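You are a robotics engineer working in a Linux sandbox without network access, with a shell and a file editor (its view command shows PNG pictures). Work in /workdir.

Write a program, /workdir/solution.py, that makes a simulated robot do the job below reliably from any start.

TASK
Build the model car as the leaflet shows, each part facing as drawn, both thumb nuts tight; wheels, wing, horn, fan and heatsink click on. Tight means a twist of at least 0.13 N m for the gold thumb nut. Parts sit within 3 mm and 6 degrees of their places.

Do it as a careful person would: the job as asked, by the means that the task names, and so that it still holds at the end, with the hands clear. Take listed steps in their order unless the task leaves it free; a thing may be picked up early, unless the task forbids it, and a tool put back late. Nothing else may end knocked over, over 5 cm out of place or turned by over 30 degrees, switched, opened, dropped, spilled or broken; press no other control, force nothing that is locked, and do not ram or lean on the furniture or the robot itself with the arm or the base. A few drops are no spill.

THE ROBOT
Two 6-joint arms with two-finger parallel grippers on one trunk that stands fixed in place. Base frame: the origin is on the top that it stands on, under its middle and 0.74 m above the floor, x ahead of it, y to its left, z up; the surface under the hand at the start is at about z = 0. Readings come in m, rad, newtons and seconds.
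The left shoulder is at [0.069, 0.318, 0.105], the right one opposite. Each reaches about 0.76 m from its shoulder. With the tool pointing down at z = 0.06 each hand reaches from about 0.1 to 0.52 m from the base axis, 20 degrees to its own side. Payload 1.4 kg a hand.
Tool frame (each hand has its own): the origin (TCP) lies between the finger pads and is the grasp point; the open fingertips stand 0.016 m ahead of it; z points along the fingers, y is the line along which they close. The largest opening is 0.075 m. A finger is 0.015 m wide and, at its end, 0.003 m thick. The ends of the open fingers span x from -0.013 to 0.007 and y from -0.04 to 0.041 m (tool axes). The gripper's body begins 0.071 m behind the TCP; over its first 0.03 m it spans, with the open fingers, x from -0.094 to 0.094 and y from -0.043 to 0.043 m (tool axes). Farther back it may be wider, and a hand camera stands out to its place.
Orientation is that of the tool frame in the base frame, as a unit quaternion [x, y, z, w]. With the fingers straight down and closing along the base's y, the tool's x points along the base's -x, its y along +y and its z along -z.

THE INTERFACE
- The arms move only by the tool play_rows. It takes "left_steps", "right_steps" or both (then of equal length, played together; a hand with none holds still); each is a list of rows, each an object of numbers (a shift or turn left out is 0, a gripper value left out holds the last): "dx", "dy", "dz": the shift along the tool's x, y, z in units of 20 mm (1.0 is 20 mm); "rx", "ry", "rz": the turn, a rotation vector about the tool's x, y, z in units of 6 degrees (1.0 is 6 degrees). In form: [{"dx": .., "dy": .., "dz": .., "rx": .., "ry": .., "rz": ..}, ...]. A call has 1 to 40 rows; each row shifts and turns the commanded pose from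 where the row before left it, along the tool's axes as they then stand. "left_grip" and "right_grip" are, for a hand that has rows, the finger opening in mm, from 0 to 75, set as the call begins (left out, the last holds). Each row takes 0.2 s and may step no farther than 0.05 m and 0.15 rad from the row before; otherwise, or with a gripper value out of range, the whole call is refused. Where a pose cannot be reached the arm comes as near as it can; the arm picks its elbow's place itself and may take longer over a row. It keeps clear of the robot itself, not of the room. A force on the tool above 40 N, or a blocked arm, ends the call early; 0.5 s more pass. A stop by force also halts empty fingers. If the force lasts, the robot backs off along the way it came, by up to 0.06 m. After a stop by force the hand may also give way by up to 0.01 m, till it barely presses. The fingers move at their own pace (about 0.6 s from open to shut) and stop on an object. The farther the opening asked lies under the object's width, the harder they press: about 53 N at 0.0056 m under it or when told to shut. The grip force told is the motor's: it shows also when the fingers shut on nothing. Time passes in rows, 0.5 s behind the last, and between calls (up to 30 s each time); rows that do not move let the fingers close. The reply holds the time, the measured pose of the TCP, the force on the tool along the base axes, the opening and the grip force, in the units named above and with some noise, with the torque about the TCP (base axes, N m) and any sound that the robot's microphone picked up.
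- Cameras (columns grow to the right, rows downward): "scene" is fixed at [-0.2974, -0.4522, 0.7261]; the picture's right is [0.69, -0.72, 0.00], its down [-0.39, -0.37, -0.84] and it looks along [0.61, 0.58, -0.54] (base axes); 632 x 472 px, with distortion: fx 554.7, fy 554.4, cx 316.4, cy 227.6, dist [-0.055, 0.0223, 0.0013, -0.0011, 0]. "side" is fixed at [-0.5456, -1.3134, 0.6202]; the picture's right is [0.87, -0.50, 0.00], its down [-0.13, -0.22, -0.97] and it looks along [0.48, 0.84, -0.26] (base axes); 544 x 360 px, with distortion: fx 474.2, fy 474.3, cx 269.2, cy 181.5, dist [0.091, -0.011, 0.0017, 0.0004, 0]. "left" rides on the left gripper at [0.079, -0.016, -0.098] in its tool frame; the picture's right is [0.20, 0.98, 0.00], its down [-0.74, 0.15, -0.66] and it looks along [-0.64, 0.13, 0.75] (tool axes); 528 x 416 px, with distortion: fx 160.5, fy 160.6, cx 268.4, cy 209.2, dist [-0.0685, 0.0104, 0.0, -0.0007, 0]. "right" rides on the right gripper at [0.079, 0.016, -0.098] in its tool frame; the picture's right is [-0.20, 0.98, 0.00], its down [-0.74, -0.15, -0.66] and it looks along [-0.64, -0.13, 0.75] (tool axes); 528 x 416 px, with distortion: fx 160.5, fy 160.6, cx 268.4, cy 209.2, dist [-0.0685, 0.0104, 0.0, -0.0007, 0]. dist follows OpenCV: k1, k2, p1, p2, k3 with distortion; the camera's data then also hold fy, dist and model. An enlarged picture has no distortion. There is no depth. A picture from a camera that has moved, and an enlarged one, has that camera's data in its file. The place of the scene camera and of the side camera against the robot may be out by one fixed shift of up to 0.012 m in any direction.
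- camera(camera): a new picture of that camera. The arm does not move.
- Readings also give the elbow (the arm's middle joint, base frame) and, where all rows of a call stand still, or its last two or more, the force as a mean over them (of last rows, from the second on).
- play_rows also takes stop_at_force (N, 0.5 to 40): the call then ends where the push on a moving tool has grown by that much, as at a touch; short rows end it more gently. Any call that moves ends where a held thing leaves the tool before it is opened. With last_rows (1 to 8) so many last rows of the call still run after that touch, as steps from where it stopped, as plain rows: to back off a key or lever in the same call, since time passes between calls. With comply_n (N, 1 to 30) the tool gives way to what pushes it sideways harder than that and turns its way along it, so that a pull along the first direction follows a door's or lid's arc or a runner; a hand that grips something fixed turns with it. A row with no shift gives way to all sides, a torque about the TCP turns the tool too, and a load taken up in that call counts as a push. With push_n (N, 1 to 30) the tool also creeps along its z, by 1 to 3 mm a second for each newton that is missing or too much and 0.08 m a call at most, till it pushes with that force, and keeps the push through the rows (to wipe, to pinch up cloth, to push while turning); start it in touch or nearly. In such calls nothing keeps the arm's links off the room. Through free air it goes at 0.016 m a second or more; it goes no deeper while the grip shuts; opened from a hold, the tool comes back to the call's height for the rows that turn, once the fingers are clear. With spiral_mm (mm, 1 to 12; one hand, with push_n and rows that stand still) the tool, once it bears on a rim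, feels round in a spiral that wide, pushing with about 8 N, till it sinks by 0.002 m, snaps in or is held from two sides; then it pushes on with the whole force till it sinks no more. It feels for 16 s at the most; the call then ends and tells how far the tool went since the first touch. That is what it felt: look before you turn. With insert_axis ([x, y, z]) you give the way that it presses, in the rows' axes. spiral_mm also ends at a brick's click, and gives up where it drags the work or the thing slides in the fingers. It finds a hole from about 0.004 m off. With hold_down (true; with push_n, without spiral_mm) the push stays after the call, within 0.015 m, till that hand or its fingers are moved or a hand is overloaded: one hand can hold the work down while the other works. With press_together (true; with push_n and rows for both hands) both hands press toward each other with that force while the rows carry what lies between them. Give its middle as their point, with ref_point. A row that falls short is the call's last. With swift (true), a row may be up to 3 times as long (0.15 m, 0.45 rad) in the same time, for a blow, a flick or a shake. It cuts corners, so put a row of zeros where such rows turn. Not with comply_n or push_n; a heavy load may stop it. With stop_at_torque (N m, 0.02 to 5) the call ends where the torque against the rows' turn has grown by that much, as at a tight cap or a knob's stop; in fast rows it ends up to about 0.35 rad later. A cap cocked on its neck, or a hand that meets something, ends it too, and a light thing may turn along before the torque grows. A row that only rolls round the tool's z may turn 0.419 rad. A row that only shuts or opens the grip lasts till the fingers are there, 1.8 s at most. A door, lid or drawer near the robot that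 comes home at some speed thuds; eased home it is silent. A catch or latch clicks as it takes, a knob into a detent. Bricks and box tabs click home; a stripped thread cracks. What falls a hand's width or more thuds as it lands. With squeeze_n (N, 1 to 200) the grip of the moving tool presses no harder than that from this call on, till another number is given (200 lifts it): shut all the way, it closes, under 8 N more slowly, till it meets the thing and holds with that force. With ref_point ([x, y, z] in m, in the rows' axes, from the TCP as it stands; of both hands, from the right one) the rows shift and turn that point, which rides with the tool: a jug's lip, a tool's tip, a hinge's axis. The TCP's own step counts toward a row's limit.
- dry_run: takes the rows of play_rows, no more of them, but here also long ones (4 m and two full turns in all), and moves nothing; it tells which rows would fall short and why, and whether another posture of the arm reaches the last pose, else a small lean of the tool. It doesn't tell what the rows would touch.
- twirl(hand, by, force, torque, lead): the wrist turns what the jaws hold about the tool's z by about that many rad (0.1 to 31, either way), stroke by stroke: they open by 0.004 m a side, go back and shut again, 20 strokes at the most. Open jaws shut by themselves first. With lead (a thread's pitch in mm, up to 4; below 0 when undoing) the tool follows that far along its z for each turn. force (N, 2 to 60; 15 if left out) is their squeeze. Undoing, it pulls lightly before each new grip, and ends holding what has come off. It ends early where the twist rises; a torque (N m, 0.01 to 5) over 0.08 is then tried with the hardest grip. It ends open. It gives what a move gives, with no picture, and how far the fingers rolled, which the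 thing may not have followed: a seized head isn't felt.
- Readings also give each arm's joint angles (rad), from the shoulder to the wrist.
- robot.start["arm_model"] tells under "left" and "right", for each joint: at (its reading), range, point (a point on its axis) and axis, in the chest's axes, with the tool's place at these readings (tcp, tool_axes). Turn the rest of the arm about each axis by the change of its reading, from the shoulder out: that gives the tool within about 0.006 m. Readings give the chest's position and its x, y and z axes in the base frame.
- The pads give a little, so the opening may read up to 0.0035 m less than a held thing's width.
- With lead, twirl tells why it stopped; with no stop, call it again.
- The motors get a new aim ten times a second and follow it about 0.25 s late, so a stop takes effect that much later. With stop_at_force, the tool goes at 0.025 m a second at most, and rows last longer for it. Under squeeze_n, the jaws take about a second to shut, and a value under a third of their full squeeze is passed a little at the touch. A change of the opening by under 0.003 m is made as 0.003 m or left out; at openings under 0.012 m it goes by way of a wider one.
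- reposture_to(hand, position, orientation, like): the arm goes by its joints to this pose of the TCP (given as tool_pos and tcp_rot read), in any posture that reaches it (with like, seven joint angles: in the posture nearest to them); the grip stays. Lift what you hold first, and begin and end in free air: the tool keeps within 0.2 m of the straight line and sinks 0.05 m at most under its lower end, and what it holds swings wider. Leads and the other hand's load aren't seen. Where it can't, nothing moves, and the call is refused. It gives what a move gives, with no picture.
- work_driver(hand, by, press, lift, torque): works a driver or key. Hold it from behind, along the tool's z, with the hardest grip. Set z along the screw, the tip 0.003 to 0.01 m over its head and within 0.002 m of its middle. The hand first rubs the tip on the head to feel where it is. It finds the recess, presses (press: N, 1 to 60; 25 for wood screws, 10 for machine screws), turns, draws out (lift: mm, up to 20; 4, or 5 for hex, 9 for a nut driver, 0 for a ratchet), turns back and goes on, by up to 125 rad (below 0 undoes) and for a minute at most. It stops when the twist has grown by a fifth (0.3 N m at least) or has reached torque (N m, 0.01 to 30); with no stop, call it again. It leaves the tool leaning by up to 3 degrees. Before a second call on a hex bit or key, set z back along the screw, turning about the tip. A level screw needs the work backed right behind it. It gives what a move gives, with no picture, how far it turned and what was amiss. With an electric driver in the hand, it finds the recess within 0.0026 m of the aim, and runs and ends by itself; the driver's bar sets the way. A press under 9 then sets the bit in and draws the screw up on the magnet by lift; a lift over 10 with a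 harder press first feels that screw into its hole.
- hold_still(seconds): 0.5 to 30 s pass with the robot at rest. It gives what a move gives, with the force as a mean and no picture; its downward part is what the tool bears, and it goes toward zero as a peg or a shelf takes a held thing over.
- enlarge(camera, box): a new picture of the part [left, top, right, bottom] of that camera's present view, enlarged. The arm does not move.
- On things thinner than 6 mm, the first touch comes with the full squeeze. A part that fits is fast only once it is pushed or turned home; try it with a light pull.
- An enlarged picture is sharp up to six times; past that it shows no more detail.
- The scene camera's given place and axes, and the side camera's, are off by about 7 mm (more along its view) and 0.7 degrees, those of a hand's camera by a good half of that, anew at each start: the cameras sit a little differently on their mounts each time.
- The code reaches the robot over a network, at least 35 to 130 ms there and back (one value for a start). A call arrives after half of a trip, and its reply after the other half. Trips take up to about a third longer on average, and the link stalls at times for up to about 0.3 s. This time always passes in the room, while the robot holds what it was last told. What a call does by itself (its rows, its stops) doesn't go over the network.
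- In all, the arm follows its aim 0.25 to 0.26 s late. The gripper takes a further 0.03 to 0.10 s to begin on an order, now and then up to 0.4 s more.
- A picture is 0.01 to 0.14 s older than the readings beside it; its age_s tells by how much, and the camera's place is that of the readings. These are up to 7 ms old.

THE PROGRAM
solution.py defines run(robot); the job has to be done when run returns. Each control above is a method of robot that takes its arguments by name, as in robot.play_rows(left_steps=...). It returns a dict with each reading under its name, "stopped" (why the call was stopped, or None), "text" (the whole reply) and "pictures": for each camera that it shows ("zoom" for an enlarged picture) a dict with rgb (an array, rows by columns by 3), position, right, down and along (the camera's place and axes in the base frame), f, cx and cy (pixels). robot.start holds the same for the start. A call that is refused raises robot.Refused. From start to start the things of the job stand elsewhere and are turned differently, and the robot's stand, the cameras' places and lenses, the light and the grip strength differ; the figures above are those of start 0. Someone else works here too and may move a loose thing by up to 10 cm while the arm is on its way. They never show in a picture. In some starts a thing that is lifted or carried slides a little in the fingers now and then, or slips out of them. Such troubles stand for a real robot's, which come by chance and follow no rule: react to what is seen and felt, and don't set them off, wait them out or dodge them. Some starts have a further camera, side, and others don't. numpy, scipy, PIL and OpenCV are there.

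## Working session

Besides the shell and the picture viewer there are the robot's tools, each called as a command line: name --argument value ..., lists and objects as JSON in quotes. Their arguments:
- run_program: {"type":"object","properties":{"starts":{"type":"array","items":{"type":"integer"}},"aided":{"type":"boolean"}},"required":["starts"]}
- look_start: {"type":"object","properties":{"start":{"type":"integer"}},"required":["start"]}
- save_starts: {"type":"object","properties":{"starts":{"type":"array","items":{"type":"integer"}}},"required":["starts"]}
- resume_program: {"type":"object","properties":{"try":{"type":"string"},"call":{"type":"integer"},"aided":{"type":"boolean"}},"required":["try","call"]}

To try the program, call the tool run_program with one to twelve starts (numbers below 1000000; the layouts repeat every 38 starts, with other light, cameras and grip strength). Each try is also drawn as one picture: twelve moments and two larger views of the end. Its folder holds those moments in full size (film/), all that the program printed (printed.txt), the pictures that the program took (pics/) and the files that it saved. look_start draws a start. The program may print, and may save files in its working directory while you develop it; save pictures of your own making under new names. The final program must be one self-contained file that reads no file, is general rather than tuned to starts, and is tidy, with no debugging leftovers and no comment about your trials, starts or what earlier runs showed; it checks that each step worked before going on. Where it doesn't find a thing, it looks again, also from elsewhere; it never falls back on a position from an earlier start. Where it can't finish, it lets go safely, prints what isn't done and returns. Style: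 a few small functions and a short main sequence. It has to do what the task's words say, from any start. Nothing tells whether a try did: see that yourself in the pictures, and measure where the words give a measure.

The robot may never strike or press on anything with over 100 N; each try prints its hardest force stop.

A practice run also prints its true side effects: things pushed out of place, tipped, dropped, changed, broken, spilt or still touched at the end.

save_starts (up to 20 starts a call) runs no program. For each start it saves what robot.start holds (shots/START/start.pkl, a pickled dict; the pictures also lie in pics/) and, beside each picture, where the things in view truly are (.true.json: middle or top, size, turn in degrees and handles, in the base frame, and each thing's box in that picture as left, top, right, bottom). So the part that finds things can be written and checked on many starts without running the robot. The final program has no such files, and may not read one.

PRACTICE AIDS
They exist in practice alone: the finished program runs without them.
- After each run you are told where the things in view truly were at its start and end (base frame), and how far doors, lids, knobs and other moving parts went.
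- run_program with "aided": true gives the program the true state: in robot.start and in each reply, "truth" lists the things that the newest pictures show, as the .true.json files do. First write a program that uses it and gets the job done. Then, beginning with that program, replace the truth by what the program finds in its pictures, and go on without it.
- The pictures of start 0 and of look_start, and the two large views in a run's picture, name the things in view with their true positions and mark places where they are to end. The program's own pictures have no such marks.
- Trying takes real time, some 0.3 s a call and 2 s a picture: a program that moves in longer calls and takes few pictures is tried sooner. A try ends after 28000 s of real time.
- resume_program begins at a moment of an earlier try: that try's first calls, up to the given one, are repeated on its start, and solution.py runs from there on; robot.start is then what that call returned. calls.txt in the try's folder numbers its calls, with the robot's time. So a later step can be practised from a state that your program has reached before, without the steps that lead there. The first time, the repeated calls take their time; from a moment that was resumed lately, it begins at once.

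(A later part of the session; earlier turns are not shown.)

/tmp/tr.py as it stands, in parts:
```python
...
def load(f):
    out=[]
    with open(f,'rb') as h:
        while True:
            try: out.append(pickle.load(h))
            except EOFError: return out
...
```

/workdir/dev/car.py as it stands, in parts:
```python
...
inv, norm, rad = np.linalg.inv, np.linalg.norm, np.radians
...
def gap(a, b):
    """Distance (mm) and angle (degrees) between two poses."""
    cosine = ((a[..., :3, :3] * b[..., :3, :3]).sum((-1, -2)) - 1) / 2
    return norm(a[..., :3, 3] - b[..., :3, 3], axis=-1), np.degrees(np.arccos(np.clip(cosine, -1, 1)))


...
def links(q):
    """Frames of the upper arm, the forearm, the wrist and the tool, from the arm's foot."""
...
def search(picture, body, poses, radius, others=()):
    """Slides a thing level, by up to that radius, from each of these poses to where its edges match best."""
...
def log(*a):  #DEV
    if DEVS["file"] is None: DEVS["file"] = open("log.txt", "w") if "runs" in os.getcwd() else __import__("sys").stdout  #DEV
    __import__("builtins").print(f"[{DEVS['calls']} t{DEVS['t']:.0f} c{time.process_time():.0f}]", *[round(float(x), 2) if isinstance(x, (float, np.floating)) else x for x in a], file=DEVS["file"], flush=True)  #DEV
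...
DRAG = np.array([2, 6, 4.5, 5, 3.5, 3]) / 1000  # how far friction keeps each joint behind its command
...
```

```bash
cd /workdir; head -c 29000 dev/src/90_handle*
```

```text
# ---------------------------------------------------------------- taking and placing

CLICKING = 7, 13, 17, 21, 25, 29, 32  # N
TIGHT = 0.22  # N m at the wrist: the 0.13 asked for, and the joint's own friction


def look_in_rack(cell, arm, part):
    """A thin rod shows too little of its distance, so its rack is found first."""
    picture = arm.picture(part.slot[:3, 3] + 0.6 * part.body.middle, 80)
    others = [entry for entry in cell.view(arm) if entry[0] is not ROD_RACK]
    cell.rod_rack, _, share = fit(picture, ROD_RACK, cell.rod_rack, spread(3, 3, 1, 0.3, 0.3, 0.6), others, (4, 2, 1))
    log("  rack", share, carry(cell.rod_rack, [part.slot[:3, 3]])[0] - part.slot[:3, 3])  #DEV
    return picture, [cell.rod_rack @ part.slot @ turn("x", lean) for lean in rad([0, 3])], spread(0.4, 0.4, 0.2, 2, 2, 0.1)


def look_at(cell, arm, part):
    """Finds a part anew in a close picture."""
    racked = part.slot is not None and gap(part.pose, part.slot)[0] < 10
    if racked and part.thin:
        picture, guesses, doubt = look_in_rack(cell, arm, part)
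    else:
        picture, doubt = arm.picture(part.middle, 12 + 1.1 * min(part.body.radius, 55)), spread(3, 3, 2, 0.4, 0.4, 3)
        guesses = [part.pose] + [pose for _, pose in search(picture, part.body, [part.pose], 10, cell.view(arm, part))]
    others = cell.view(arm, part)
    bare_bench(picture, others)
    fits = [fit(picture, part.body, guess, doubt, others, (3, 2, 1)) for guess in guesses]
    found = [(share * likeness(picture, part, pose, others), pose) for pose, _, share in fits]
    if part.slot is None:
        found.append(recognise(picture, part, part.middle, 10, others, -0.03))
    match, pose = max(found, key=lambda entry: entry[0])
    log("  look", part.name, np.array([f[0] for f in found]), step_of(inv(part.pose) @ pose) * DEG, "at", step_of(pose) * DEG); show("look " + part.name, picture, part.body, pose, others)  #DEV
    shown = showing(picture, part, part.pose, others)[2]
    if match > 0.3 * min(1, 0.4 + shown) and shown > 0.15:
        part.pose = min(pose @ part.folds, key=lambda folded: gap(folded, part.pose)[1])
    elif shown > 0.5:
        part.lose(part.middle)
        raise Trouble(f"the {part.name} is not where it was")


def look_in_hand(cell, arm, picture, doubt):
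    """Finds how the hand holds its load; if that isn't as it was, the load may have slid between the fingers."""
    part, tool, into_part = arm.load, picture.pose @ inv(arm.mount), adjoint(arm.grasp)
    others = cell.view(arm, part)

    def trial(slip, doubt):
        return fit(picture, part.body, tool @ slip @ inv(arm.grasp), into_part @ doubt @ into_part.T, others, (4, 2, 1))[::2]

    pose, share = trial(HERE, doubt)
    if share < 0.6:
        slips = [shift(x, 0, z) @ turn("y", rad(angle)) for x in (-4, 0, 4) for z in (-4, 0, 4, 8) for angle in (-10, 0, 10)]
        slid = max((trial(slip, spread(3, 0.3, 3, 0.5, 6, 0.5)) for slip in slips), key=lambda result: result[1])
        log("  slid?", share, slid[1], step_of(inv(tool) @ slid[0] @ arm.grasp) * DEG)  #DEV
        pose, share = slid if slid[1] > max(0.45, share + 0.15) else (pose, share)
    log("  in hand", share, step_of(inv(tool) @ pose @ arm.grasp) * DEG); show("hand " + part.name, picture, part.body, pose, others)  #DEV
    if share > 0.3:
        arm.grasp = inv(pose) @ tool


def centred(grasp, planned):
    """A grasp as the closing fingers leave it: they square the part up and bring it to their middle."""
    return planned @ motion(step_of(inv(planned) @ grasp) * (1, 0, 1, 0, 1, 0))


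def pick(cell, part, stop, number):
    """Takes a part off the bench by one of its grasps."""
    arm, grasp, width = stop.arm, stop.folds[number] @ part.grasps[number], part.widths[number]
    offsets = along(stop.way, 3)
    postures, scene = arm.joints(shift(*offsets.T) @ part.pose @ grasp), cell.scene(arm, part)
    opening = max(np.minimum(width + np.array([24, 18, 13, 8]), 75), key=lambda wide: min(4, arm.room(postures, scene[1:], wide).min()))
    clear = np.min([arm.room(postures, [(part.body, part.pose)], max(0, width + more)).min(1) for more in (-12, -4, 4)], 0) > 4
    near = offsets[np.argmax(clear) if clear.any() else -1]
    cell.approach(arm, shift(*offsets[-1]) @ part.pose @ grasp, (0, 0, 1), opening)
    look_at(cell, arm, part)
    if max(gap(part.pose, stop.pose)) > 12:
        raise Trouble(f"the {part.name} has been moved")
    for offset in [*stop.way[-2:0:-1], near]:
        arm.slide(shift(*offset) @ part.pose @ grasp)
    look_at(cell, arm, part)
    arm.settle(shift(*near) @ part.pose @ grasp, 1.2, 4, unit(near))
    arm.slide(part.pose @ grasp, 5)
    arm.settle(part.pose @ grasp, 1, 2, (0, 0, 0))
    arm.grip(0)
    log("  gripped", arm.width, "of", width, "opening", opening, "near", near, (arm.tool - part.pose @ grasp)[:3, 3])  #DEV
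    if not (part.widths.min() if part.skews[number] else width) - 4 < arm.width < width + 2:
        arm.grip(opening)
        arm.slide(shift(*stop.way[1]) @ arm.tool)
        arm.shunned.append(stop.tools[number])
        if part.slot is None:
            part.lose(part.middle)
        raise Trouble(f"the fingers missed the {part.name}")
    arm.load, arm.grasp = part, inv(stop.folds[number]) @ centred(inv(part.pose) @ arm.tool, grasp)
    if part.skews[number]:
        picture, others = arm.picture(part.middle, 20 + min(part.body.radius, 55)), cell.view(arm, part)
        bare_bench(picture, others)
        match, pose = recognise(picture, part, part.middle, 14, others)
        log("  askew", match, step_of(inv(part.pose) @ pose) * DEG if match else "", part.skews[number] * 57.3); show("askew", picture, part.body if match else None, pose, others)  #DEV
        arm.grasp = inv(pose) @ arm.tool if match > 0.25 else arm.grasp
    start, arm.held, part.placed = arm.tool, arm.width, False
    for offset in stop.way[1:]:
        arm.slide(shift(*offset) @ start)
    look_in_hand(cell, arm, arm.picture(carry(arm.tool @ inv(arm.grasp), [part.body.middle])[0], 12 + 1.1 * min(part.body.radius, 55)),
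                 spread(1.5, 0.5, 1.5, 0.7, 2, 0.7))


def creep(arm, direction, force, **options):
    """Creeps along a direction of the world till the tool pushes with that force."""
    ahead = links(arm.line(shift(*direction) @ arm.tool, 10)[-1])[3]
    axis = unit((inv(arm.command) @ (ahead - links(arm.posture)[3]))[:3, 3])
    before = arm.tool  #DEV
    arm.play([solve(arm.command)] * 3, push_n=force, insert_axis=list(axis), **options)
    log("  crept", force, options, "moved", (arm.tool - before)[:3, 3], "F", arm.reply[arm.name + "_contact_force"])  #DEV


def press(arm, point, direction, forces):
    """Presses with one force after the other, till something snaps in or the hand slips away; then eases off."""
    start = arm.tool
    for force in forces:
        ran, moved = arm.bear(point, force * direction), (arm.tool - start)[:3, 3]
        log("  bore", force, "moved", moved, gap(arm.tool, start)[1], "F", arm.reply[arm.name + "_contact_force"])  #DEV
        if arm.snapped or not ran or moved @ direction > 11 or norm(np.cross(moved, direction)) > 5:
            break
    while force > 8:
        force = max(4, force - 12)
        arm.bear(point, force * direction)


def measure(cell, arm, target):
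    """Looks at the load and the car in one picture; tells how the load lies off a pose."""
    if gap(arm.command, arm.reading)[0] > 3 or norm(arm.reply[arm.name + "_contact_force"]) > 7:
        arm.restate(arm.reading)
    picture = arm.picture(target[:3, 3] + target[:3, 2] * arm.load.entry, 70)
    cell.sight(arm, picture)
    look_in_hand(cell, arm, picture, spread(0.7, 0.3, 0.7, 0.5, 1, 0.5))
    return step_of(inv(target) @ arm.tool @ inv(arm.grasp))


def look_from_aside(cell, arm, part):
    """Takes the camera to where it sees a part from another side."""
    point = np.r_[part.middle[:2], carry(part.pose, part.body.corners)[:, 2].max() + 1]

    def bearing(q):
        return unit((arm.frames(q)[3] @ arm.mount)[:3, 3] - point)

    before = bearing(arm.q)
    cell.withdraw(arm, UP)
    views = [q for q, seen in cell.viewpoints(arm, point[None], (110, 190), 0) if seen[0]]
    if views:
        cell.travel(arm, min(views, key=lambda q: 10 * max(0.6, bearing(q) @ before) + norm(q - arm.q)))


def match_views(part, views, pose, doubt):
    """Fits a part to several pictures. Gives how well it then matches them all, its pose, and the share of its edges found."""
    for picture, others in views:
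        pose, told, _ = fit(picture, part.body, pose, doubt, others, (3, 2, 1))
        doubt = inv(inv(doubt) + told)
    shares = [fit(picture, part.body, pose, JITTER, others, (1,))[2] for picture, others in views]
    return sum(share * (0.05 + likeness(picture, part, pose, others)) for share, (picture, others) in zip(shares, views)), pose, max(shares)


def inspect(cell, arm, part, height):
    """Finds how a part that has been let go lies off its seat; from a second side too, unless it is down to that height."""
    views, seat = [], min(part.seat @ part.folds, key=lambda folded: gap(folded, part.pose)[1])
    trials = [(guess, spread(0.7, 0.7, 3, 2, 2, 2), 1) for guess in (part.pose, seat, seat @ shift(z=part.entry / 2))]
    trials += [(seat, spread(0.7, 0.7, 0.7, 1, 1, 1.5), 1.1)] * (part.fastening != "thread")
    for again in False, True:
        if again:
            look_from_aside(cell, arm, part)
        picture = arm.picture(part.middle, 70)
        cell.sight(arm, picture)
        views.insert(0, (picture, cell.view(arm, part)))
        bare_bench(*views[0])
        results = [(benefit, *match_views(part, views, guess, doubt)) for guess, doubt, benefit in trials]
        _, _, pose, share = max(results, key=lambda result: result[0] * result[1])
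        off = step_of(inv(seat) @ pose)
        log("  INSPECT", part.name, np.array([f[1] for f in results]), share, off * DEG); show("seated " + part.name, picture, part.body, pose, views[0][1])  #DEV
        if share > 0.25 and norm(off[:2]) < 2.5 and off[2] < height and norm(off[3:5]) < rad(10 if part.fastening else 4):
            break
    if share < 0.25:
        part.lose(part.middle)
        raise Trouble(f"the {part.name} is not on its seat")
    part.pose = pose
    return off


def bring(cell, arm, target, rise):
    cell.withdraw(arm, (0, 0, 1))
    cell.approach(arm, shift(*rise) @ target @ arm.grasp, unit(rise))


def let_go(arm, opening):
    part, arm.load = arm.load, None
    part.pose = arm.tool @ inv(arm.grasp)
    arm.grip(opening)
    arm.restate(arm.reading)


def set_down(cell, stop, number):
    """Puts the load on the bench."""
    arm, rise = stop.arm, stop.way[-1] - stop.way[-2]
    target = shift(*stop.way[-2]) @ (stop.tools[number] @ inv(arm.grasp) if arm.load.skews[number] else stop.pose @ stop.folds[number])
    bring(cell, arm, target, rise)
    arm.slide(shift(z=4) @ target @ arm.grasp)
    creep(arm, -UP, 3)
    let_go(arm, arm.width + 12)
    arm.slide(shift(*rise) @ arm.tool)


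def engage(cell, arm, target):
    """Lines the load up over its seat by sight and lowers it till it has entered."""
    part, up = arm.load, target[:3, 2]
    for _ in range(3):
        for height, within in (part.entry + 6, 1.5), (part.entry + 2, 0.5):
            measure(cell, arm, target)
            arm.slide(shift(*up * height) @ target @ arm.grasp, 5)
            arm.settle(shift(*up * height) @ target @ arm.grasp, within, free=up)
        log("  aligned", step_of(inv(target) @ arm.tool @ inv(arm.grasp)) * DEG)  #DEV
        arm.slide(shift(*up * (part.entry - 1.5)) @ target @ arm.grasp, 2)
        arm.settle(shift(*up * (part.entry - 1.5)) @ target @ arm.grasp, 0.7, 3, up)
        log("  entering", step_of(inv(target) @ arm.tool @ inv(arm.grasp)) * DEG)  #DEV
        arm.slide(shift(*up * max(part.entry - 7, part.drop - 1)) @ target @ arm.grasp, 2)
        for attempt in range(3):
            if attempt < 2:
                press(arm, target[:3, 3], -up, [(5,), (7, 10)][attempt])
            else:
                creep(arm, -up, 5, spiral_mm=3)
            off = measure(cell, arm, target)
            log("  pushed", off * DEG)  #DEV
            if arm.snapped or (off[2] < part.caught and norm(off[:2]) < 4):
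                return
        arm.restate(arm.reading)
        arm.slide(shift(*up * (part.entry + 8 - off[2])) @ arm.tool)
    raise Trouble(f"the {part.name} doesn't enter its seat")


def touch(cell, arms, spots):
    """Brings shut fingertips over the best of these spots, each a pose with z pointing out of a surface."""
    rolls, tilts = (np.ravel(grid) for grid in np.meshgrid(rad(np.arange(0, 360, 15)), rad(np.arange(0, 80, 15))))
    tips, choices = turn("z", rolls) @ turn("y", np.pi + tilts) @ shift(np.where(tilts, -7, -3.5), 0, -16), []
    for arm, spot in itertools.product(arms, spots):
        postures = arm.joints(spot @ shift(z=[[4], [10], [20]]) @ tips)
        fine = ~np.isnan(postures).any((0, 2))
        rooms = arm.room(postures[:, fine], cell.scene(arm), 0)
        rooms[..., HAND_BALLS[:, 2].clip(0).nonzero()[0]] += 6
        for room, q, tilt, tip in zip(rooms.min((0, 2)), postures[0, fine], tilts[fine], tips[fine]):
            choices += [(2 * tilt + 15 / room + strain(q) + (arm is not cell.busy), arm, spot, tip)] if room > 1.5 else []
    if not choices:
        raise Trouble("the hands can't get at a place to press")
    _, arm, spot, tip = min(choices, key=lambda choice: choice[0])
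    log("  touch", arm.name, spot[:3, 3], np.degrees(np.arccos(-tip[2, 2])))  #DEV
    cell.approach(arm, spot @ shift(z=12) @ tip, spot[:3, 2], 0)
    cell.sight(arm, arm.picture(spot[:3, 3], 90))
    arm.slide(spot @ shift(z=6) @ tip, 4)
    arm.settle(spot @ shift(z=6) @ tip, 1, 4, spot[:3, 2])
    return arm


def lift_off(cell, arm, up):
    arm.restate(arm.reading)
    arm.slide(shift(*15 * up) @ arm.tool)
    cell.withdraw(arm, up)


def fingertip(arm):
    return carry(arm.tool, [(3.5, 0, 16)])[0]


def poke(cell, part):
    """Presses a part home with a fingertip; behind the stand, the left hand keeps the car from tipping. Tells whether it clicked."""
    (left, right), up = cell.arms, part.seat[:3, 2]
    cell.withdraw(cell.busy, up)
    if part.seat[1, 3] < STAND_END and part.fastening:
        touch(cell, [left], [shift(-25, 80, DECK), shift(-28, 25, DECK + 28), shift(31, 14, DECK + 17)])
        left.holding = True
        for force in 4, 10, 20:
            left.bear(fingertip(left), -force * UP)
    try:
        arm = touch(cell, [right] if left.holding else cell.arms, [part.seat @ shift(z=2.5 if part.name == "wing" else part.body.high[2])])
        arm.slide(shift(*-5 * up) @ arm.tool, 3)
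        press(arm, fingertip(arm), -up, CLICKING if part.fastening else (5, 10))
        lift_off(cell, arm, up)
    finally:
        if left.holding:
            left.bear(fingertip(left), -8 * UP)
            lift_off(cell, left, UP)
            cell.travel(right, HOME)
            left.holding, cell.busy = False, left
    return arm.snapped


def pinch_pose(cell, part):
    """The arm and the pose for a pinch: the outer finger slants so that its tip, not its blade, meets the wheel."""
    out, choices = part.seat[0, 2], []
    grids = np.meshgrid(rad(np.arange(-90, 91, 3)), rad([90, -90]), rad([13, 10, 7, 4, 1]), [-2.5, 0, 2.5])
    leans, flips, slants, asides = (np.ravel(grid) for grid in grids)
    tools = (shift(out * 47, part.seat[1, 3], AXLE) @ turn("x", leans) @ shift(z=3.8) @ turn("y", np.pi + out * slants)
             @ shift(-24.5 * out) @ turn("z", flips) @ shift(asides - 3, 0, -16))
    for arm in cell.arms:
        postures = arm.joints(tools @ shift(z=[[-2], [-12], [-24]]))
        fine = ~np.isnan(postures).any((0, 2))
        rooms = arm.room(postures[:, fine], cell.scene(arm), 56).min((0, 2))
        costs = tools[fine, 2, 2] + 4 / np.maximum(rooms, 0.01) + strain(postures[0, fine]) + np.abs(asides[fine]) / 4 + 60 * (slants[fine] - rad(10)) ** 2
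        choices += [(cost + (arm is not cell.busy), arm, tool) for cost, tool in zip(costs, tools[fine]) if cost < 20]
    if not choices:
        raise Trouble("the hands can't get round the wheel")
    _, arm, tool = min(choices, key=lambda choice: choice[0])
    log("  pinch", arm.name, len(choices), _, tool[:3, 2], np.degrees(arm.joints(tool)))  #DEV
    return arm, tool


def pinch(cell, part):
    """Squeezes a wheel home between one finger on its hub and the other behind the axle's mount. Tells whether it clicked."""
    cell.withdraw(cell.busy, part.seat[:3, 2])
    arm, tool = pinch_pose(cell, part)
    cell.approach(arm, tool @ shift(z=-24), -tool[:3, 2], 56)
    for height in 24, 10:
        cell.sight(arm, arm.picture(part.seat[:3, 3], 120))
        arm.slide(tool @ shift(z=-height), 6)
        arm.settle(tool @ shift(z=-height), 0.8, 4, tool[:3, 2])
    arm.slide(tool @ shift(z=1.5), 3)
    arm.settle(tool, 0.8, 2, (0, 0, 0))
    log("  at", (arm.tool - tool)[:3, 3]); show("pinch", arm.picture(part.seat[:3, 3], 70))  #DEV
    arm.grip(0)
    log("  pinched", arm.width, (arm.tool - tool)[:3, 3], arm.reply[arm.name + "_grasp_force"]); show("pinch", arm.picture(part.seat[:3, 3], 70))  #DEV
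    arm.grip(56)
    arm.slide(tool @ shift(z=-24))
    cell.withdraw(arm, -tool[:3, 2])
    return arm.snapped


def ring(cell, arm, part, grasp):
    """Postures that turn the hand clockwise round a nut's stud, as far as the wrist goes."""
    postures = arm.joints(part.seat @ turn("z", -rad(np.arange(0, 720, 6))) @ grasp)
    fine = np.abs(postures[:, 5]) < rad(108)
    fine[fine] = arm.room(postures[fine], cell.scene(arm, part)[2:], 30).min(1) > 0
    runs = np.split(np.arange(len(fine)), np.flatnonzero(np.diff(fine)) + 1)
    run = max(runs, key=lambda run: fine[run].sum())
    if fine[run].sum() < 8:
        raise Trouble("there is no room to turn the thumb nut")
    return postures[run]


def wind_back(arm, postures):
    nearest = np.abs(postures[:, 5] - arm.q[5]).argmin()
    arm.slide(arm.frames(postures[nearest])[3])
    arm.play(postures[nearest::-1])


def screw(cell, part):
    """Runs a nut down with light strokes, then turns it with a firm grip till the wrist bears well over the twist asked for."""
    arm, height = cell.busy, (inv(part.seat) @ part.pose)[2, 3]
    start = ring(cell, arm, part, shift(z=height + 19) @ turn("y", np.pi) @ shift(-1))[0]
    cell.approach(arm, arm.frames(start)[3], UP, 31)
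    for stroke in range(22):
        postures = ring(cell, arm, part, shift(z=height + 19) @ turn("y", np.pi) @ shift(-1))
        wind_back(arm, postures)
        arm.settle(arm.frames(postures[0])[3], 0.7, 3)
        height, twists = inspect(cell, arm, part, 15)[2], []
        firm, lower = height < 0.2 or stroke > 12, 0.3 if height < 5 else 3
        postures = ring(cell, arm, part, shift(z=height + 19 - lower) @ turn("y", np.pi) @ shift(-1))
        arm.grip(0, squeeze_n=50 if firm else 20)
        for chunk in postures[1:, None] if firm else [postures[1:]]:
            ran = arm.play(chunk)
            twists.append(-np.dot(arm.reply[arm.name + "_ft_torque"], arm.reading[:3, 2]))
            if not ran or sum(twists[-4:]) / 4 > TIGHT or norm((arm.tool - part.seat)[:2, 3]) > 5:
                break
        log("  stroke", stroke, firm, np.array(twists), arm.width)  #DEV
        arm.restate(arm.reading)
        arm.grip(31, squeeze_n=200)
        tight = firm and sum(twists[-4:]) / 4 > TIGHT
        if tight:
            break
    lift_off(cell, arm, UP)
    return tight


def mount(cell, arm, target, rise):
    """Puts the load on its seat, and clicks it in if that can be done without letting go. Behind the stand the push
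    slants toward it, lest the car tips."""
    part, up = arm.load, target[:3, 2]
    bring(cell, arm, target, rise)
    checkpoint(cell, "over " + part.name)  #DEV
    engage(cell, arm, target)
    if part.fastening == "click" and not arm.snapped:
        overhang = max(0, STAND_END - target[1, 3])
        press(arm, target[:3, 3], unit(np.array([0, overhang / 150, -1])), CLICKING[:4] if overhang else CLICKING)
    let_go(arm, arm.width + 7)
    part.placed, part.fast = True, arm.snapped
    if abs(up @ arm.tool[:3, 1]) < 0.3:
        arm.slide(shift(*rise) @ arm.tool)
    else:
        cell.withdraw(arm, -arm.tool[:3, 2])
    checkpoint(cell, "placed " + part.name)  #DEV


def secure(cell, part):
    """Checks a part that has been put on its seat; presses, pinches or screws it home if it isn't yet."""
    height = part.entry if part.fastening else 6 if part.thin else 2.3
    off = np.zeros(6) if part.fast else inspect(cell, cell.busy, part, height)
    astray, tilt = norm(off[:2]), np.degrees(norm(off[3:5]))
    if astray > 3.5 or off[2] > part.entry + 1.5 or tilt > 14:
        part.placed = False
        raise Trouble(f"the {part.name} has missed its seat")
    if part.fast or (not part.fastening and off[2] < height and tilt < 4.5):
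        part.fitted, part.pose = True, min(part.seat @ part.folds, key=lambda folded: gap(folded, part.pose)[1])
        cell.withdraw(cell.busy, part.seat[:3, 2])
        log("FITTED", part.name)  #DEV
    else:
        part.fast = dict(thread=screw, pinch=pinch).get(part.fastening, poke)(cell, part)


def move(cell, part, aside):
    """Carries a part to its seat or to a better place; if that fails twice, back to where it lay."""
    start, end, number = sound_plan(cell, part, aside)
    arm = start.arm
    pick(cell, part, start, number)
    for stop in end, end, start:
        try:
            if stop.pose is part.seat:
                return mount(cell, arm, stop.pose @ stop.folds[number], stop.way[-1])
            return set_down(cell, stop, number)
        except Trouble as trouble:
            if not arm.load or stop is start:
                raise
            log("TROUBLE", trouble); checkpoint(cell, "trouble")  #DEV
            print(trouble)
            arm.shunned.append(stop.tools[number])


def drag(cell, part, push, arm, tool):
    """Presses lightly on a part with shut fingers and draws it along the bench."""
    cell.approach(arm, shift(z=20) @ tool, UP, 0)
    before = part.middle
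    look_at(cell, arm, part)
    if norm(part.middle - before) > 12:
        raise Trouble(f"the {part.name} has been moved")
    tool, force = shift(*part.middle - before) @ tool, 2 * unit(push) - 5 * UP
    arm.slide(shift(z=2) @ tool, 5)
    arm.settle(shift(z=2) @ tool, 1, 4)
    arm.slide(shift(z=-7) @ arm.tool, 2)
    arm.bear(fingertip(arm), -5 * UP)
    log("  pressed", (arm.tool - tool)[:3, 3]); show("drag", arm.picture(part.middle, 60))  #DEV
    arm.play([arm.loaded(q, (3.5, 0, 16), force) for q in arm.line(shift(*push) @ arm.tool, 4)])
    log("  dragged", (arm.tool - tool)[:3, 3], push); show("drag", arm.picture(part.middle + push, 60))  #DEV
    part.pose = shift(*(arm.tool - tool)[:2, 3]) @ part.pose
    arm.bear(fingertip(arm), -2 * UP)
    lift_off(cell, arm, UP)


def rake(cell, part, push, start, end, number):
    """Pushes a part along the bench with the edge of the strap, and puts the strap back."""
    arm, target = start.arm, end.pose @ end.folds[number]
    cell.make_way(arm)
    pick(cell, cell.strap, start, number)
    try:
        bring(cell, arm, shift(*end.way[-2]) @ target, end.way[-1] - end.way[-2])
        cell.sight(arm, arm.picture(part.middle, 130))
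        for k, offset in enumerate([*end.way[-2::-1], *end.way[1:]]):
            arm.slide(shift(*offset) @ target @ arm.grasp, 6)
            if k < 2:
                arm.settle(shift(*offset) @ target @ arm.grasp, 1.5, 3, (0, 0, 0))
            if k < 3: log("  rake", k, step_of(inv(shift(*offset) @ target) @ arm.tool @ inv(arm.grasp)) * DEG); show("rake", arm.picture(part.middle, 110), cell.strap.body, arm.tool @ inv(arm.grasp), cell.view(arm, cell.strap))  #DEV
        part.pose = shift(*push) @ part.pose
    finally:
        if arm.load:
            set_down(cell, start, number)


def dislodge(cell, part, aside):
    """Shifts a part that is hard to get at: by a grasp askew, under a fingertip, or with the strap."""
    part.find_grasps(SKEWS if len(part.folds) < 5 else [0], 6)
    try:
        cost, shoves = grasp_cost(cell, part), []
        if cost > HARD + 6 and part.pose[2, 3] == 0:
            shoves = [(drag, *plan_drag(cell, part))] + ([] if cell.strap.placed else [(rake, *plan_stroke(cell, part, cell.strap))])
        shove, effort, *details = min(shoves, key=lambda entry: entry[1], default=(None, np.inf))
        log("  dislodge", part.name, cost, effort)  #DEV
        if effort >= 2 * cost:
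            return move(cell, part, aside)
        shove(cell, part, *details)
        part.lose(part.middle)
    finally:
        part.find_grasps([0], 12)


def unload(cell):
    """Lowers what a hand still holds till it rests on something, and lets go."""
    for arm in cell.arms:
        for _ in range(20):
            if arm.load and np.isnan(arm.joints(shift(z=-12) @ arm.tool)).any() or arm.load and not arm.slide(shift(z=-12) @ arm.tool, stop_at_force=6):
                break
        if arm.load:
            part = arm.load
            let_go(arm, arm.width + 12)
            part.lose(part.middle)


def persist(cell, part, aside):
    """Takes the steps that a part needs, one after the other, till it is seen or heard to be fitted; or, ahead of its
    turn, till it lies within easy reach."""
    patience = 6 if aside else 16
    while patience > 0 and not part.fitted:
        try:
            patience -= 1
            if part.pose is None:
                survey(cell, [part], part.lost_at)
            if part.placed:
                secure(cell, part)
            elif part.slot is None and hemmed_in(cell, part):
                checkpoint(cell, "hard " + part.name)  #DEV
                dislodge(cell, part, aside)
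            elif aside:
                return
            else:
                move(cell, part, aside)
        except Trouble as trouble:
            log("TROUBLE", trouble); checkpoint(cell, "trouble")  #DEV
            print(trouble)
            patience -= 6 * isinstance(trouble, Impasse)
            unload(cell)


def install(cell, part):
    """Fits a part. Before the car is begun, and before the strap goes onto it, moves aside what would be hard to get at later."""
    if part in (cell.parts[0], cell.strap):
        for later in cell.parts:
            if later.slot is None and not later.fitted and (later.pose is not None or part is cell.strap):
                persist(cell, later, True)
    for arm in cell.arms:
        arm.allow_for_play()
        arm.snapped = False
    persist(cell, part, False)
    checkpoint(cell, "done " + part.name)  #DEV
    return part.fitted


def run(robot):
    cell = Cell(robot)
    try:
        get_bearings(cell)
        survey(cell, cell.parts)
        checkpoint(cell, "survey")  #DEV
        for part in cell.parts:
            if not install(cell, part):
                break
    except Trouble as trouble:
        print(trouble)
    for arm in cell.arms:
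        cell.make_way(arm)
    missing = [part.name for part in cell.parts if not part.fitted]
    print("Not fitted: " + ", ".join(missing) if missing else "The car is built.")
```

```bash
cd /workdir; tail -c +29001 dev/src/90_handle*; cat dev/devrun.py; cat /tmp/t21_*.txt; ps aux | grep t21 | head
```

```text
"""Dev harness: counts calls, saves and restores checkpoints."""
import sys, pickle, traceback, os
sys.path.insert(0,'/workdir/dev')
import car
from car import *
car.print=lambda *a:None
class Proxy:
    def __init__(s, robot): s._r=robot; s.start=robot.start; s.Refused=robot.Refused
    def __getattr__(s, k):
        if k.startswith('_'): raise AttributeError(k)
        f=getattr(s._r,k)
        def g(**a):
            DEVS['calls']+=1
            return f(**a)
        return g
    def __reduce__(s): return (type(None),())
def resume(robot, run, call):
    import glob
    f=glob.glob(f'/workdir/runs/{run}/ck{call:04d}_*.pkl')[0]
    cell=pickle.load(open(f,'rb')); cell.robot=Proxy(robot); DEVS['calls']=call
    refresh(cell)
    for a in cell.arms:
        a.robot=cell.robot; old=a.tool; a.take(robot.start)
    return cell
def guard(f,*a):
    try: return f(*a)
    except Exception: log('CRASH',traceback.format_exc())
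def startno(): return int(os.getcwd().split('start')[-1].split('_')[0])
def compare(cell):
    from mock import truth
    T=truth(startno())
    for p in cell.parts:
        if p.slot is not None: continue
        c=[t for t in T if t.name==p.name and t.pose is not None]
        if p.pose is None: log('CMP',p.name,'MISSING',[t.pose[:2,3] for t in c]); continue
        if not c: log('CMP',p.name,'no truth',p.pose[:3,3]); continue
        t=min(c,key=lambda t:norm(t.middle-p.middle)); log('CMP',p.name,p.middle-t.middle,gap(p.pose@p.folds,t.pose)[1].min())
def offline(run, tag):
    import glob
    f=sorted(glob.glob(f'/workdir/runs/*{run}*/ck*{tag}*.pkl'))[-1]; DEVS['save']=False
    cell=pickle.load(open(f,'rb')); refresh(cell); return cell
def refresh(cell):
    cell.strap=cell.parts[9]
    for a in cell.arms: a.__dict__.setdefault('shunned',[]); a.__dict__.setdefault('holding',False); a.__dict__.setdefault('snapped',False); cell.__dict__.setdefault('rod_rack',HERE); a.__dict__.setdefault('belief',(0*a.flaws,np.diag(FLAWS**-2)))
    for p,n in zip(cell.parts,kit()):
        for k,v in n.__dict__.items():
            if k not in p.__dict__ or k not in ('pose','fitted','home'): setattr(p,k,v)
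def why(cell,arm,part,pose,way,slack=8,top=6,wanted=None):
    G=(pose@part.folds[:,None]@part.grasps); W=np.broadcast_to(part.widths,G.shape[:2]); m=np.ones(G.shape[:2],bool)&(True if wanted is None else wanted); G=G[m]; W=np.minimum(W[m]+slack,75)
    Q=np.array([arm.joints(shift(*o)@G) for o in along(np.array(way,float),12)]); ok=~np.isnan(Q[...,0]).any(0); print(arm.name,'reachable at 0:',(~np.isnan(Q[0,:,0])).sum(),'all way:',ok.sum(),'of',len(G))
    if not ok.any(): return
    sc=cell.scene(arm,part); Q=Q[:,ok]; G=G[ok]; W=W[ok]; R=np.array([arm.room(q,sc,W) for q in Q]); nf=arm.balls[:,4].nonzero()[0].size; R[...,nf:]-=3; best=R.min((0,2))
    names={id(TABLE):'TABLE',id(CHASSIS):'CHASSIS',id(RACKS):'RACKS',id(ROD_RACK):'ROD_RACK',id(ROOM):'ROOM',id(TRUNK):'TRUNK',id(FOOT):'FOOT'}
    for i in np.argsort(-best)[:top]:
        k,b=np.unravel_index(R[:,i].argmin(),R[:,i].shape); r=[arm.room(Q[k,i],[e],W[i])[b] for e in sc]; e=sc[np.argmin(r)]
        print('  room',best[i].round(1),'tilt',np.degrees(np.arccos(-G[i,2,2])).round(),'step',k,'ball',b,'finger' if b<nf else arm.balls[b,:3] if b<len(arm.balls) else 'arm',('SELF' if arm.room(Q[k,i],[],W[i])[b]<=min(r) else names.get(id(e[0]),getattr(e[0],'name','other'))),np.degrees(Q[k,i]).round(),'own',arm.room(Q[0,i],[(part.body,pose)],W[i]).min().round(1))
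def jac(q):
    T=links(q)[3]; J=np.zeros((6,6))
    for i in range(6):
        d=np.zeros(6); d[i]=1e-5; U=links(q+d)[3]
        J[:3,i]=(U-T)[:3,3]/1e-5/1000; J[3:,i]=Rotation.from_matrix(U[:3,:3]@T[:3,:3].T).as_rotvec()/1e-5
    return J
def tell(arm,tag=''):
    W=np.r_[arm.reply[arm.name+'_contact_force'],arm.reply[arm.name+'_ft_torque']]; e=solve(arm.command)-arm.q; tau=-jac(arm.q).T@W
    log(tag,'W',W,'e',e*1000,'tau',tau,'K',np.round(tau/e),'tool',arm.tool[:3,3],arm.reply.get('heard'))
def full(robot,first=0,cell=None):
    if cell is None:
        cell=Cell(Proxy(robot)); get_bearings(cell); checkpoint(cell,'bearings')
        try: survey(cell,cell.parts)
        except Trouble as t: log('TROUBLE',t)
        compare(cell); checkpoint(cell,'survey')
    for p in cell.parts[first:]:
        if not p.fitted and not install(cell,p): log('GIVEUP',p.name); break
    for arm in cell.arms: cell.make_way(arm)
    log('END',sum(p.fitted for p in cell.parts),[p.name for p in cell.parts if not p.fitted][:1])
def prepass(robot):
    cell=Cell(Proxy(robot)); get_bearings(cell); checkpoint(cell,'bearings')
    try: survey(cell,cell.parts)
    except Trouble as t: log('TROUBLE',t)
    compare(cell); checkpoint(cell,'survey')
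    for p in cell.parts:
        if p.slot is None: persist(cell,p,True)
    log('END',[p.name for p in cell.parts if p.slot is None and (p.pose is None or hemmed_in(cell,p))])
agent    13422  0.0  0.0   4320  2640 ?        S    01:24   0:00 grep t21
```

```bash
cd /workdir; export OMP_NUM_THREADS=1; cat > /tmp/q1.py <<'E'
import sys,glob,pickle,re,numpy as np
sys.path.insert(0,'/workdir/dev')
from car import links,gap
import collections
# in-hand shares by part
S=collections.defaultdict(list); P=collections.defaultdict(list); SI=[]
for f in glob.glob('runs/04[2-5]*/log.txt'):
    cur=None
    for l in open(f):
        m=re.search(r'\]\s+plan (.*?) (left|right) total',l)
        if m: cur=m.group(1)
        m=re.search(r'in hand ([\d.]+)',l)
        if m: S[cur].append(float(m.group(1)))
        m=re.search(r'pushed \[(.*?)\]',l)
        if m: P[cur].append(np.array(m.group(1).split(),float)[:3])
        m=re.search(r'sight \w+ ([\d.]+)',l)
        if m: SI.append(float(m.group(1)))
for k,v in S.items(): print(k,len(v),np.percentile(v,[0,3,10,50]).round(2))
for k in 'horn','aerial','body post','fan','heatsink','wing','thumb nut','wheel': print(k,[(round(float(np.hypot(*p[:2])),1),round(float(p[2]),1)) for p in P[k]][:22])
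print(np.percentile(SI,[0,1,3,10,50]))
E
python3 /tmp/q1.py; cat /tmp/t21_*.txt
```

```text
None 7 [0.74 0.76 0.8  0.85]
receiver 59 [0.12 0.44 0.51 0.63]
servo 129 [0.44 0.45 0.48 0.56]
speed controller 81 [0.21 0.28 0.4  0.51]
motor 132 [0.31 0.38 0.4  0.48]
battery 33 [0.65 0.66 0.67 0.74]
fan 35 [0.36 0.38 0.4  0.53]
horn 30 [0.24 0.36 0.47 0.62]
heatsink 23 [0.6  0.62 0.66 0.79]
bumper 26 [0.14 0.3  0.52 0.6 ]
strap 20 [0.68 0.68 0.68 0.74]
thumb nut 32 [0.42 0.44 0.44 0.6 ]
wing 18 [0.16 0.17 0.18 0.58]
aerial 13 [0.67 0.68 0.7  0.76]
body post 16 [0.27 0.4  0.58 0.7 ]
wheel 25 [0.49 0.54 0.61 0.68]
horn [(0.3, 3.2), (0.3, 0.3), (1.0, -0.4), (0.8, -0.0), (1.0, 0.2), (0.9, -0.7)]
aerial [(1.4, -0.2), (4.7, 10.9), (1.0, 7.4), (3.7, 0.9)]
body post [(1.0, 1.1), (0.2, 0.2), (0.6, 0.8), (0.4, 1.8)]
fan [(0.2, 0.9), (2.4, 1.7), (2.3, 1.1), (0.3, 1.6), (1.1, 0.9), (0.0, 0.8), (1.0, 1.4)]
heatsink [(0.5, 1.5), (0.8, 1.4), (0.6, 2.7), (0.9, 2.9), (0.4, 2.7)]
wing [(0.7, 3.4), (0.8, 3.1), (0.5, 2.7), (1.2, 2.1)]
thumb nut [(0.3, 5.1), (0.6, 4.0), (0.7, 4.7), (0.5, 4.3), (0.6, 5.9), (1.4, 3.8), (0.3, 5.0), (0.5, 5.1)]
wheel [(0.4, 0.1), (1.1, -0.3), (4.9, 13.9), (5.8, 13.5), (10.8, 17.2), (2.2, 2.2), (1.3, 2.3), (0.7, 0.4)]
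[0.   0.07 0.1  0.13 0.53]
done 677
done 660
```

```bash
cd /workdir; export OMP_NUM_THREADS=1; cat > /tmp/q2.py <<'E'
import sys,glob,pickle,re,numpy as np
sys.path.insert(0,'/workdir/dev')
from car import *
import collections
R=collections.defaultdict(list)
for f in glob.glob('runs/04[25]*/trace.pkl'):
    h=open(f,'rb')
    while True:
        try: d=pickle.load(h)
        except Exception: break
        if len(d['cmd'])<2 or any(k for k in d['options'] if 'grip' not in k): continue
        c=d['cmd'][-1]
        if np.isnan(c).any(): continue
        tgt=c-DRAG*np.clip((c-d['before'])/0.008,-1,1)
        mv=gap(links(d['before'])[3],links(tgt)[3])[0]
        st=gap(links(d['cmd'][:-1])[3],links(d['cmd'][1:])[3])[0].max()
        if 8<mv<45 and 3<st<10.5:
            e=(links(d['q'])[3]-links(tgt)[3])[:3,3]
            R[d['load']].append(np.r_[norm(e),e])
for k,v in R.items():
    v=np.array(v); print(k,len(v),np.percentile(v[:,0],[50,90,97,100]).round(1),v[:,1:].mean(0).round(1))
E
python3 /tmp/q2.py
```

```text
None 650 [ 1.1  2.3  3.3 18.2] [-0.1  0.1 -0.4]
receiver 29 [ 1.3  4.2 12.3 37.5] [-0.3  0.2  0. ]
servo 42 [1.5 2.8 3.3 4.7] [-0.5 -0.1 -1.2]
speed controller 32 [1.7 3.3 5.9 6.4] [-0.5 -0.1 -1.5]
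motor 52 [ 3.6 14.  20.1 22.6] [-0.7  0.2  0.6]
battery 17 [3.5 6.3 7.5 8. ] [-0.6  0.1 -3.6]
fan 14 [1.6 2.6 5.6 7.4] [-0.5  0.  -1.4]
horn 24 [1.2 2.4 2.8 3. ] [-0.1 -0.  -0.7]
heatsink 13 [1.5 2.8 5.6 7.1] [-0.2 -0.2 -0.3]
bumper 19 [1.5 2.4 2.9 3.2] [-0.4  0.4 -0.8]
strap 42 [1.5 2.4 3.7 3.8] [-0.2 -0.2 -0.5]
thumb nut 15 [1.6 2.1 2.3 2.3] [-0.1 -0.2 -0.5]
wing 8 [1.3 5.4 5.7 5.9] [ 0.6 -0.1 -1.7]
aerial 6 [1.6 2.3 2.4 2.4] [-0.1  0.5 -1.3]
body post 5 [1.2 1.9 2.  2. ] [-0.5  0.4 -0.9]
wheel 11 [2.3 3.1 5.3 6.2] [-0.3 -0.4 -1.6]
```

```bash
cd /workdir; export OMP_NUM_THREADS=1; cat dev/t21.py; grep -n -A42 "plan wheel" runs/042_start79/log.txt | grep -v "sight\|bore" | sed -n 38,85p | cut -c1-170
```

```text
# candidates of the recogniser in saved suspect pictures, with labels
import sys; from mock import *
import glob,re,random
DEVS['save']=False
half=int(sys.argv[1]); random.seed(1); out=[]
K={q.name:q for q in kit() if q.slot is None}
runs=sorted(glob.glob('/workdir/runs/04[245]_*'))
for d in runs[half::2]:
    k=int(d.split('start')[-1]); T=[t for t in truth(k) if t.slot is None and t.pose is not None]
    fs=sorted(glob.glob(d+'/v*.pkl'),key=lambda f:int(re.search(r'/v(\d+)_',f).group(1)))
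    n=next((i for i,f in enumerate(fs) if '_look_' in f),len(fs)); fs=[f for f in fs[:n] if re.search(r'/v\d+_(dark|grey|yellow|orange|red|blue|green|purple|lime)_',f)]
    good=[f for f in fs if float(f[:-4].split('_')[-1])>.16]; rest=[f for f in fs if f not in good]
    for f in random.sample(good,min(len(good),24))+random.sample(rest,min(len(rest),7)):
        tint=re.search(r'/v\d+_([a-z]+)_',f).group(1); p=vload(f)
        ot=[e for e in others_of(p) if getattr(e[0],'name',None) not in K]; bare_bench(p,ot)
        for name,part in K.items():
            if tint not in part.tints: continue
            point=p.on_level(p.size/2,part.body.middle[2])[0]
            yaws=np.arange(0,359/len(part.folds),360/(24 if part.body.radius<45 else 48))
            poses=shift(*point[:2])@turn('z',rad(yaws))@shift(*-part.body.middle[:2])
            for _,guess in search(p,part.body,poses,14+.4*part.body.radius,ot)[:3]:
                pose,_,share=fit(p,part.body,guess,spread(4,4,1.2,.3,.3,8),ot,(3,2,1),6)
                if share<.2 or (clearance(ot[1:],carry(pose,part.skin),0)<0).mean()>=.2: continue
                px,pa,sh=showing(p,part,pose,ot)
                if len(px)<20: continue
                mid=carry(pose,[part.body.middle])[0]
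                lab=min([(norm((mid-t.middle)[:2]),gap(pose@part.folds,t.pose)[1].min()) for t in T if t.name==name],default=None)
                other=min([(norm((mid-t.middle)[:2]),t.name) for t in T],default=None)
                out.append(dict(f=f,name=name,pose=pose,share=share,shown=sh,paints=pa,rgb=sample(p.rgb,px[None])[0]/p.white,lab=lab,other=other,old=likeness(p,part,pose,ot),far=norm(mid-p.pose[:3,3])))
    pickle.dump(out,open(f'/tmp/cands{half}.pkl','wb'))
print('done',len(out))
930-[1737 t2029 c232] FITTED wheel
931-[1737 t2029 c233]   direct wheel 7.39 ideal 6.07 [ inf 6.39]
932:[1737 t2029 c233]   plan wheel right total 7.39 seat way [ 0.  0. 35.] width 25 tilt 90.0 awk 5.46 1.32 0.62
933-[1743 t2036 c233]   look wheel [0.67 0.67] [ 0.15  0.34  2.06  0.18 -0.82 -0.96] at [ 119.56 -290.66   33.85   -0.62   89.18   -0.89]
934-[1745 t2037 c233]   look wheel [0.64 0.64] [ 0.73  0.21 -0.65 -0.07  0.05 -0.47] at [ 118.92 -290.46   33.1    -1.04   89.23   -1.2 ]
935-[1748 t2041 c233]   gripped 24.2 of 25 opening 49 near [ 0.  0. 35.] [-0.41 -0.46 -0.49]
936-[1750 t2043 c233]   in hand 0.61 [ 0.72 -0.34 -0.35  0.7   0.24 -0.75]
938-[1754 t2048 c234]   in hand 0.68 [-0.15  0.04  0.11 -0.01  0.05 -0.15]
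940-[1763 t2057 c234]   in hand 0.68 [ 0.05 -0.05 -0.01  0.09  0.    0.06]
941-[1772 t2065 c234]   aligned [-1.67 -1.06 16.27  0.13 -0.22 -0.15]
942-[1776 t2069 c234]   entering [-1.68 -0.62 13.71 -0.04 -0.09 -0.09]
945-[1780 t2072 c234]   in hand 0.64 [-0.    0.09  0.04 -0.17  0.12  0.07]
946-[1780 t2072 c234]   pushed [-4.63 -1.62 13.86 -0.54  0.47 -0.3 ]
950-[1785 t2076 c234]   in hand 0.65 [ 0.07  0.11 -0.03  0.04  0.08 -0.18]
951-[1785 t2076 c234]   pushed [-5.29 -2.36 13.53 -0.21  0.36 -0.57]
952-[1786 t2097 c234]   NOTE right None ['the right tool went since the first touch: [-0.0025, 0.0006, 0.001]'] F [10.6, 2.9, 2.8]
953-[1786 t2097 c234]   crept 5 {'spiral_mm': 3} moved [-7.2  -1.26 -3.72] F [10.6, 2.9, 2.8]
955-[1788 t2097 c235]   in hand 0.69 [ 0.02  0.14  0.12 -0.07 -0.08 -0.34]
956-[1788 t2097 c235]   pushed [ -7.15  -8.09  17.23 -14.7   11.33   5.8 ]
958-[1791 t2100 c235]   in hand 0.72 [-0.05  0.06 -0.04 -0.02  0.11 -0.09]
960-[1794 t2102 c235]   in hand 0.7 [-0.02  0.05 -0.04  0.06  0.09  0.07]
961-[1803 t2110 c235]   aligned [ 0.87  0.46 16.8  -0.17  0.07 -0.01]
962-[1807 t2114 c235]   entering [-1.62 -1.01 13.29  0.23 -0.2  -0.25]
965-[1811 t2116 c235]   in hand 0.66 [ 0.04 -0.03 -0.09  0.15  0.05  0.08]
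966-[1811 t2116 c235]   pushed [ 1.4  -1.76  2.17  1.21 -0.61 -0.02]
968-[1815 t2120 c235]   INSPECT wheel [0.79 0.81 0.79 0.65] 0.79 [ 1.54  0.06  3.5   4.1  -7.89 -1.74]
969-[1815 t2120 c236]   pinch right 236 0.8 [-0.12  0.58 -0.8 ] [ 32.95  52.35  43.25  67.23 -34.59 -52.01]
972-[1829 t2134 c236]   at [-0.38 -0.27 -4.56]
973-[1831 t2140 c236]   NOTE right None ['heard: snap'] F [1.6, 0.9, -0.2]
974-[1831 t2140 c236]   pinched 41.8 [-3.21 -1.61 -3.94] 58.1
--
977:[1835 t2143 c237]   plan wheel right total 7.54 seat way [ 0.  0. 35.] width 25 tilt 90.0 awk 5.46 0.95 1.13
978-[1841 t2150 c237]   look wheel [0.69 0.69] [ 0.05 -0.72 -2.65  0.49 -0.22 -0.06] at [ 114.85 -360.72   33.95    0.34   89.78   -0.43]
979-[1843 t2152 c238]   look wheel [0.67 0.67] [ 0.46 -0.34 -0.09  0.14 -0.46  0.23] at [ 114.76 -361.06   33.5     0.62   89.32   -0.36]
980-[1847 t2157 c238]   gripped 24.4 of 25 opening 49 near [ 0.  0. 35.] [-0.89  0.89 -1.6 ]
981-[1849 t2158 c238]   in hand 0.66 [-0.21 -0.11  0.15  0.84 -0.67  0.12]
983-[1854 t2163 c238]   in hand 0.73 [-0.   -0.25 -0.03  0.68 -0.09  0.24]
985-[1857 t2166 c238]   in hand 0.74 [-0.1  -0.2   0.03  0.56 -0.02  0.22]
986-[1866 t2174 c238]   aligned [ 1.02  1.29 18.14 -0.12  0.23  0.08]
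987-[1870 t2178 c238]   entering [-1.21 -0.74 13.6   0.08  0.03  0.03]
990-[1874 t2181 c238]   in hand 0.68 [ 0.23  0.21 -0.31 -0.45  0.19  0.39]
991-[1874 t2181 c238]   pushed [-0.02 -1.31  2.31  0.63 -1.86  0.03]
993-[1878 t2185 c239]   INSPECT wheel [0.44 0.38 0.83 0.4 ] 0.79 [  1.54  -0.58   3.7    3.96 -10.05   0.02]
995-[1882 t2189 c240]   INSPECT wheel [1.23 1.25 1.24 1.2 ] 0.67 [ 0.55 -0.57  5.02  1.06 -6.93 -0.08]
996-[1882 t2189 c240]   pinch right 10 3.02 [-0.07  0.84 -0.54] [-14.17  49.67  75.52  80.22 -51.76  63.35]
999-[1896 t2213 c243]   at [-0.14  0.45 -0.82]
1000-[1898 t2218 c243]   NOTE right None ['heard: snap'] F [-1.4, -0.8, -0.4]
1001-[1898 t2218 c243]   pinched 41.2 [-3.75  0.21 -0.53] 57.8
```

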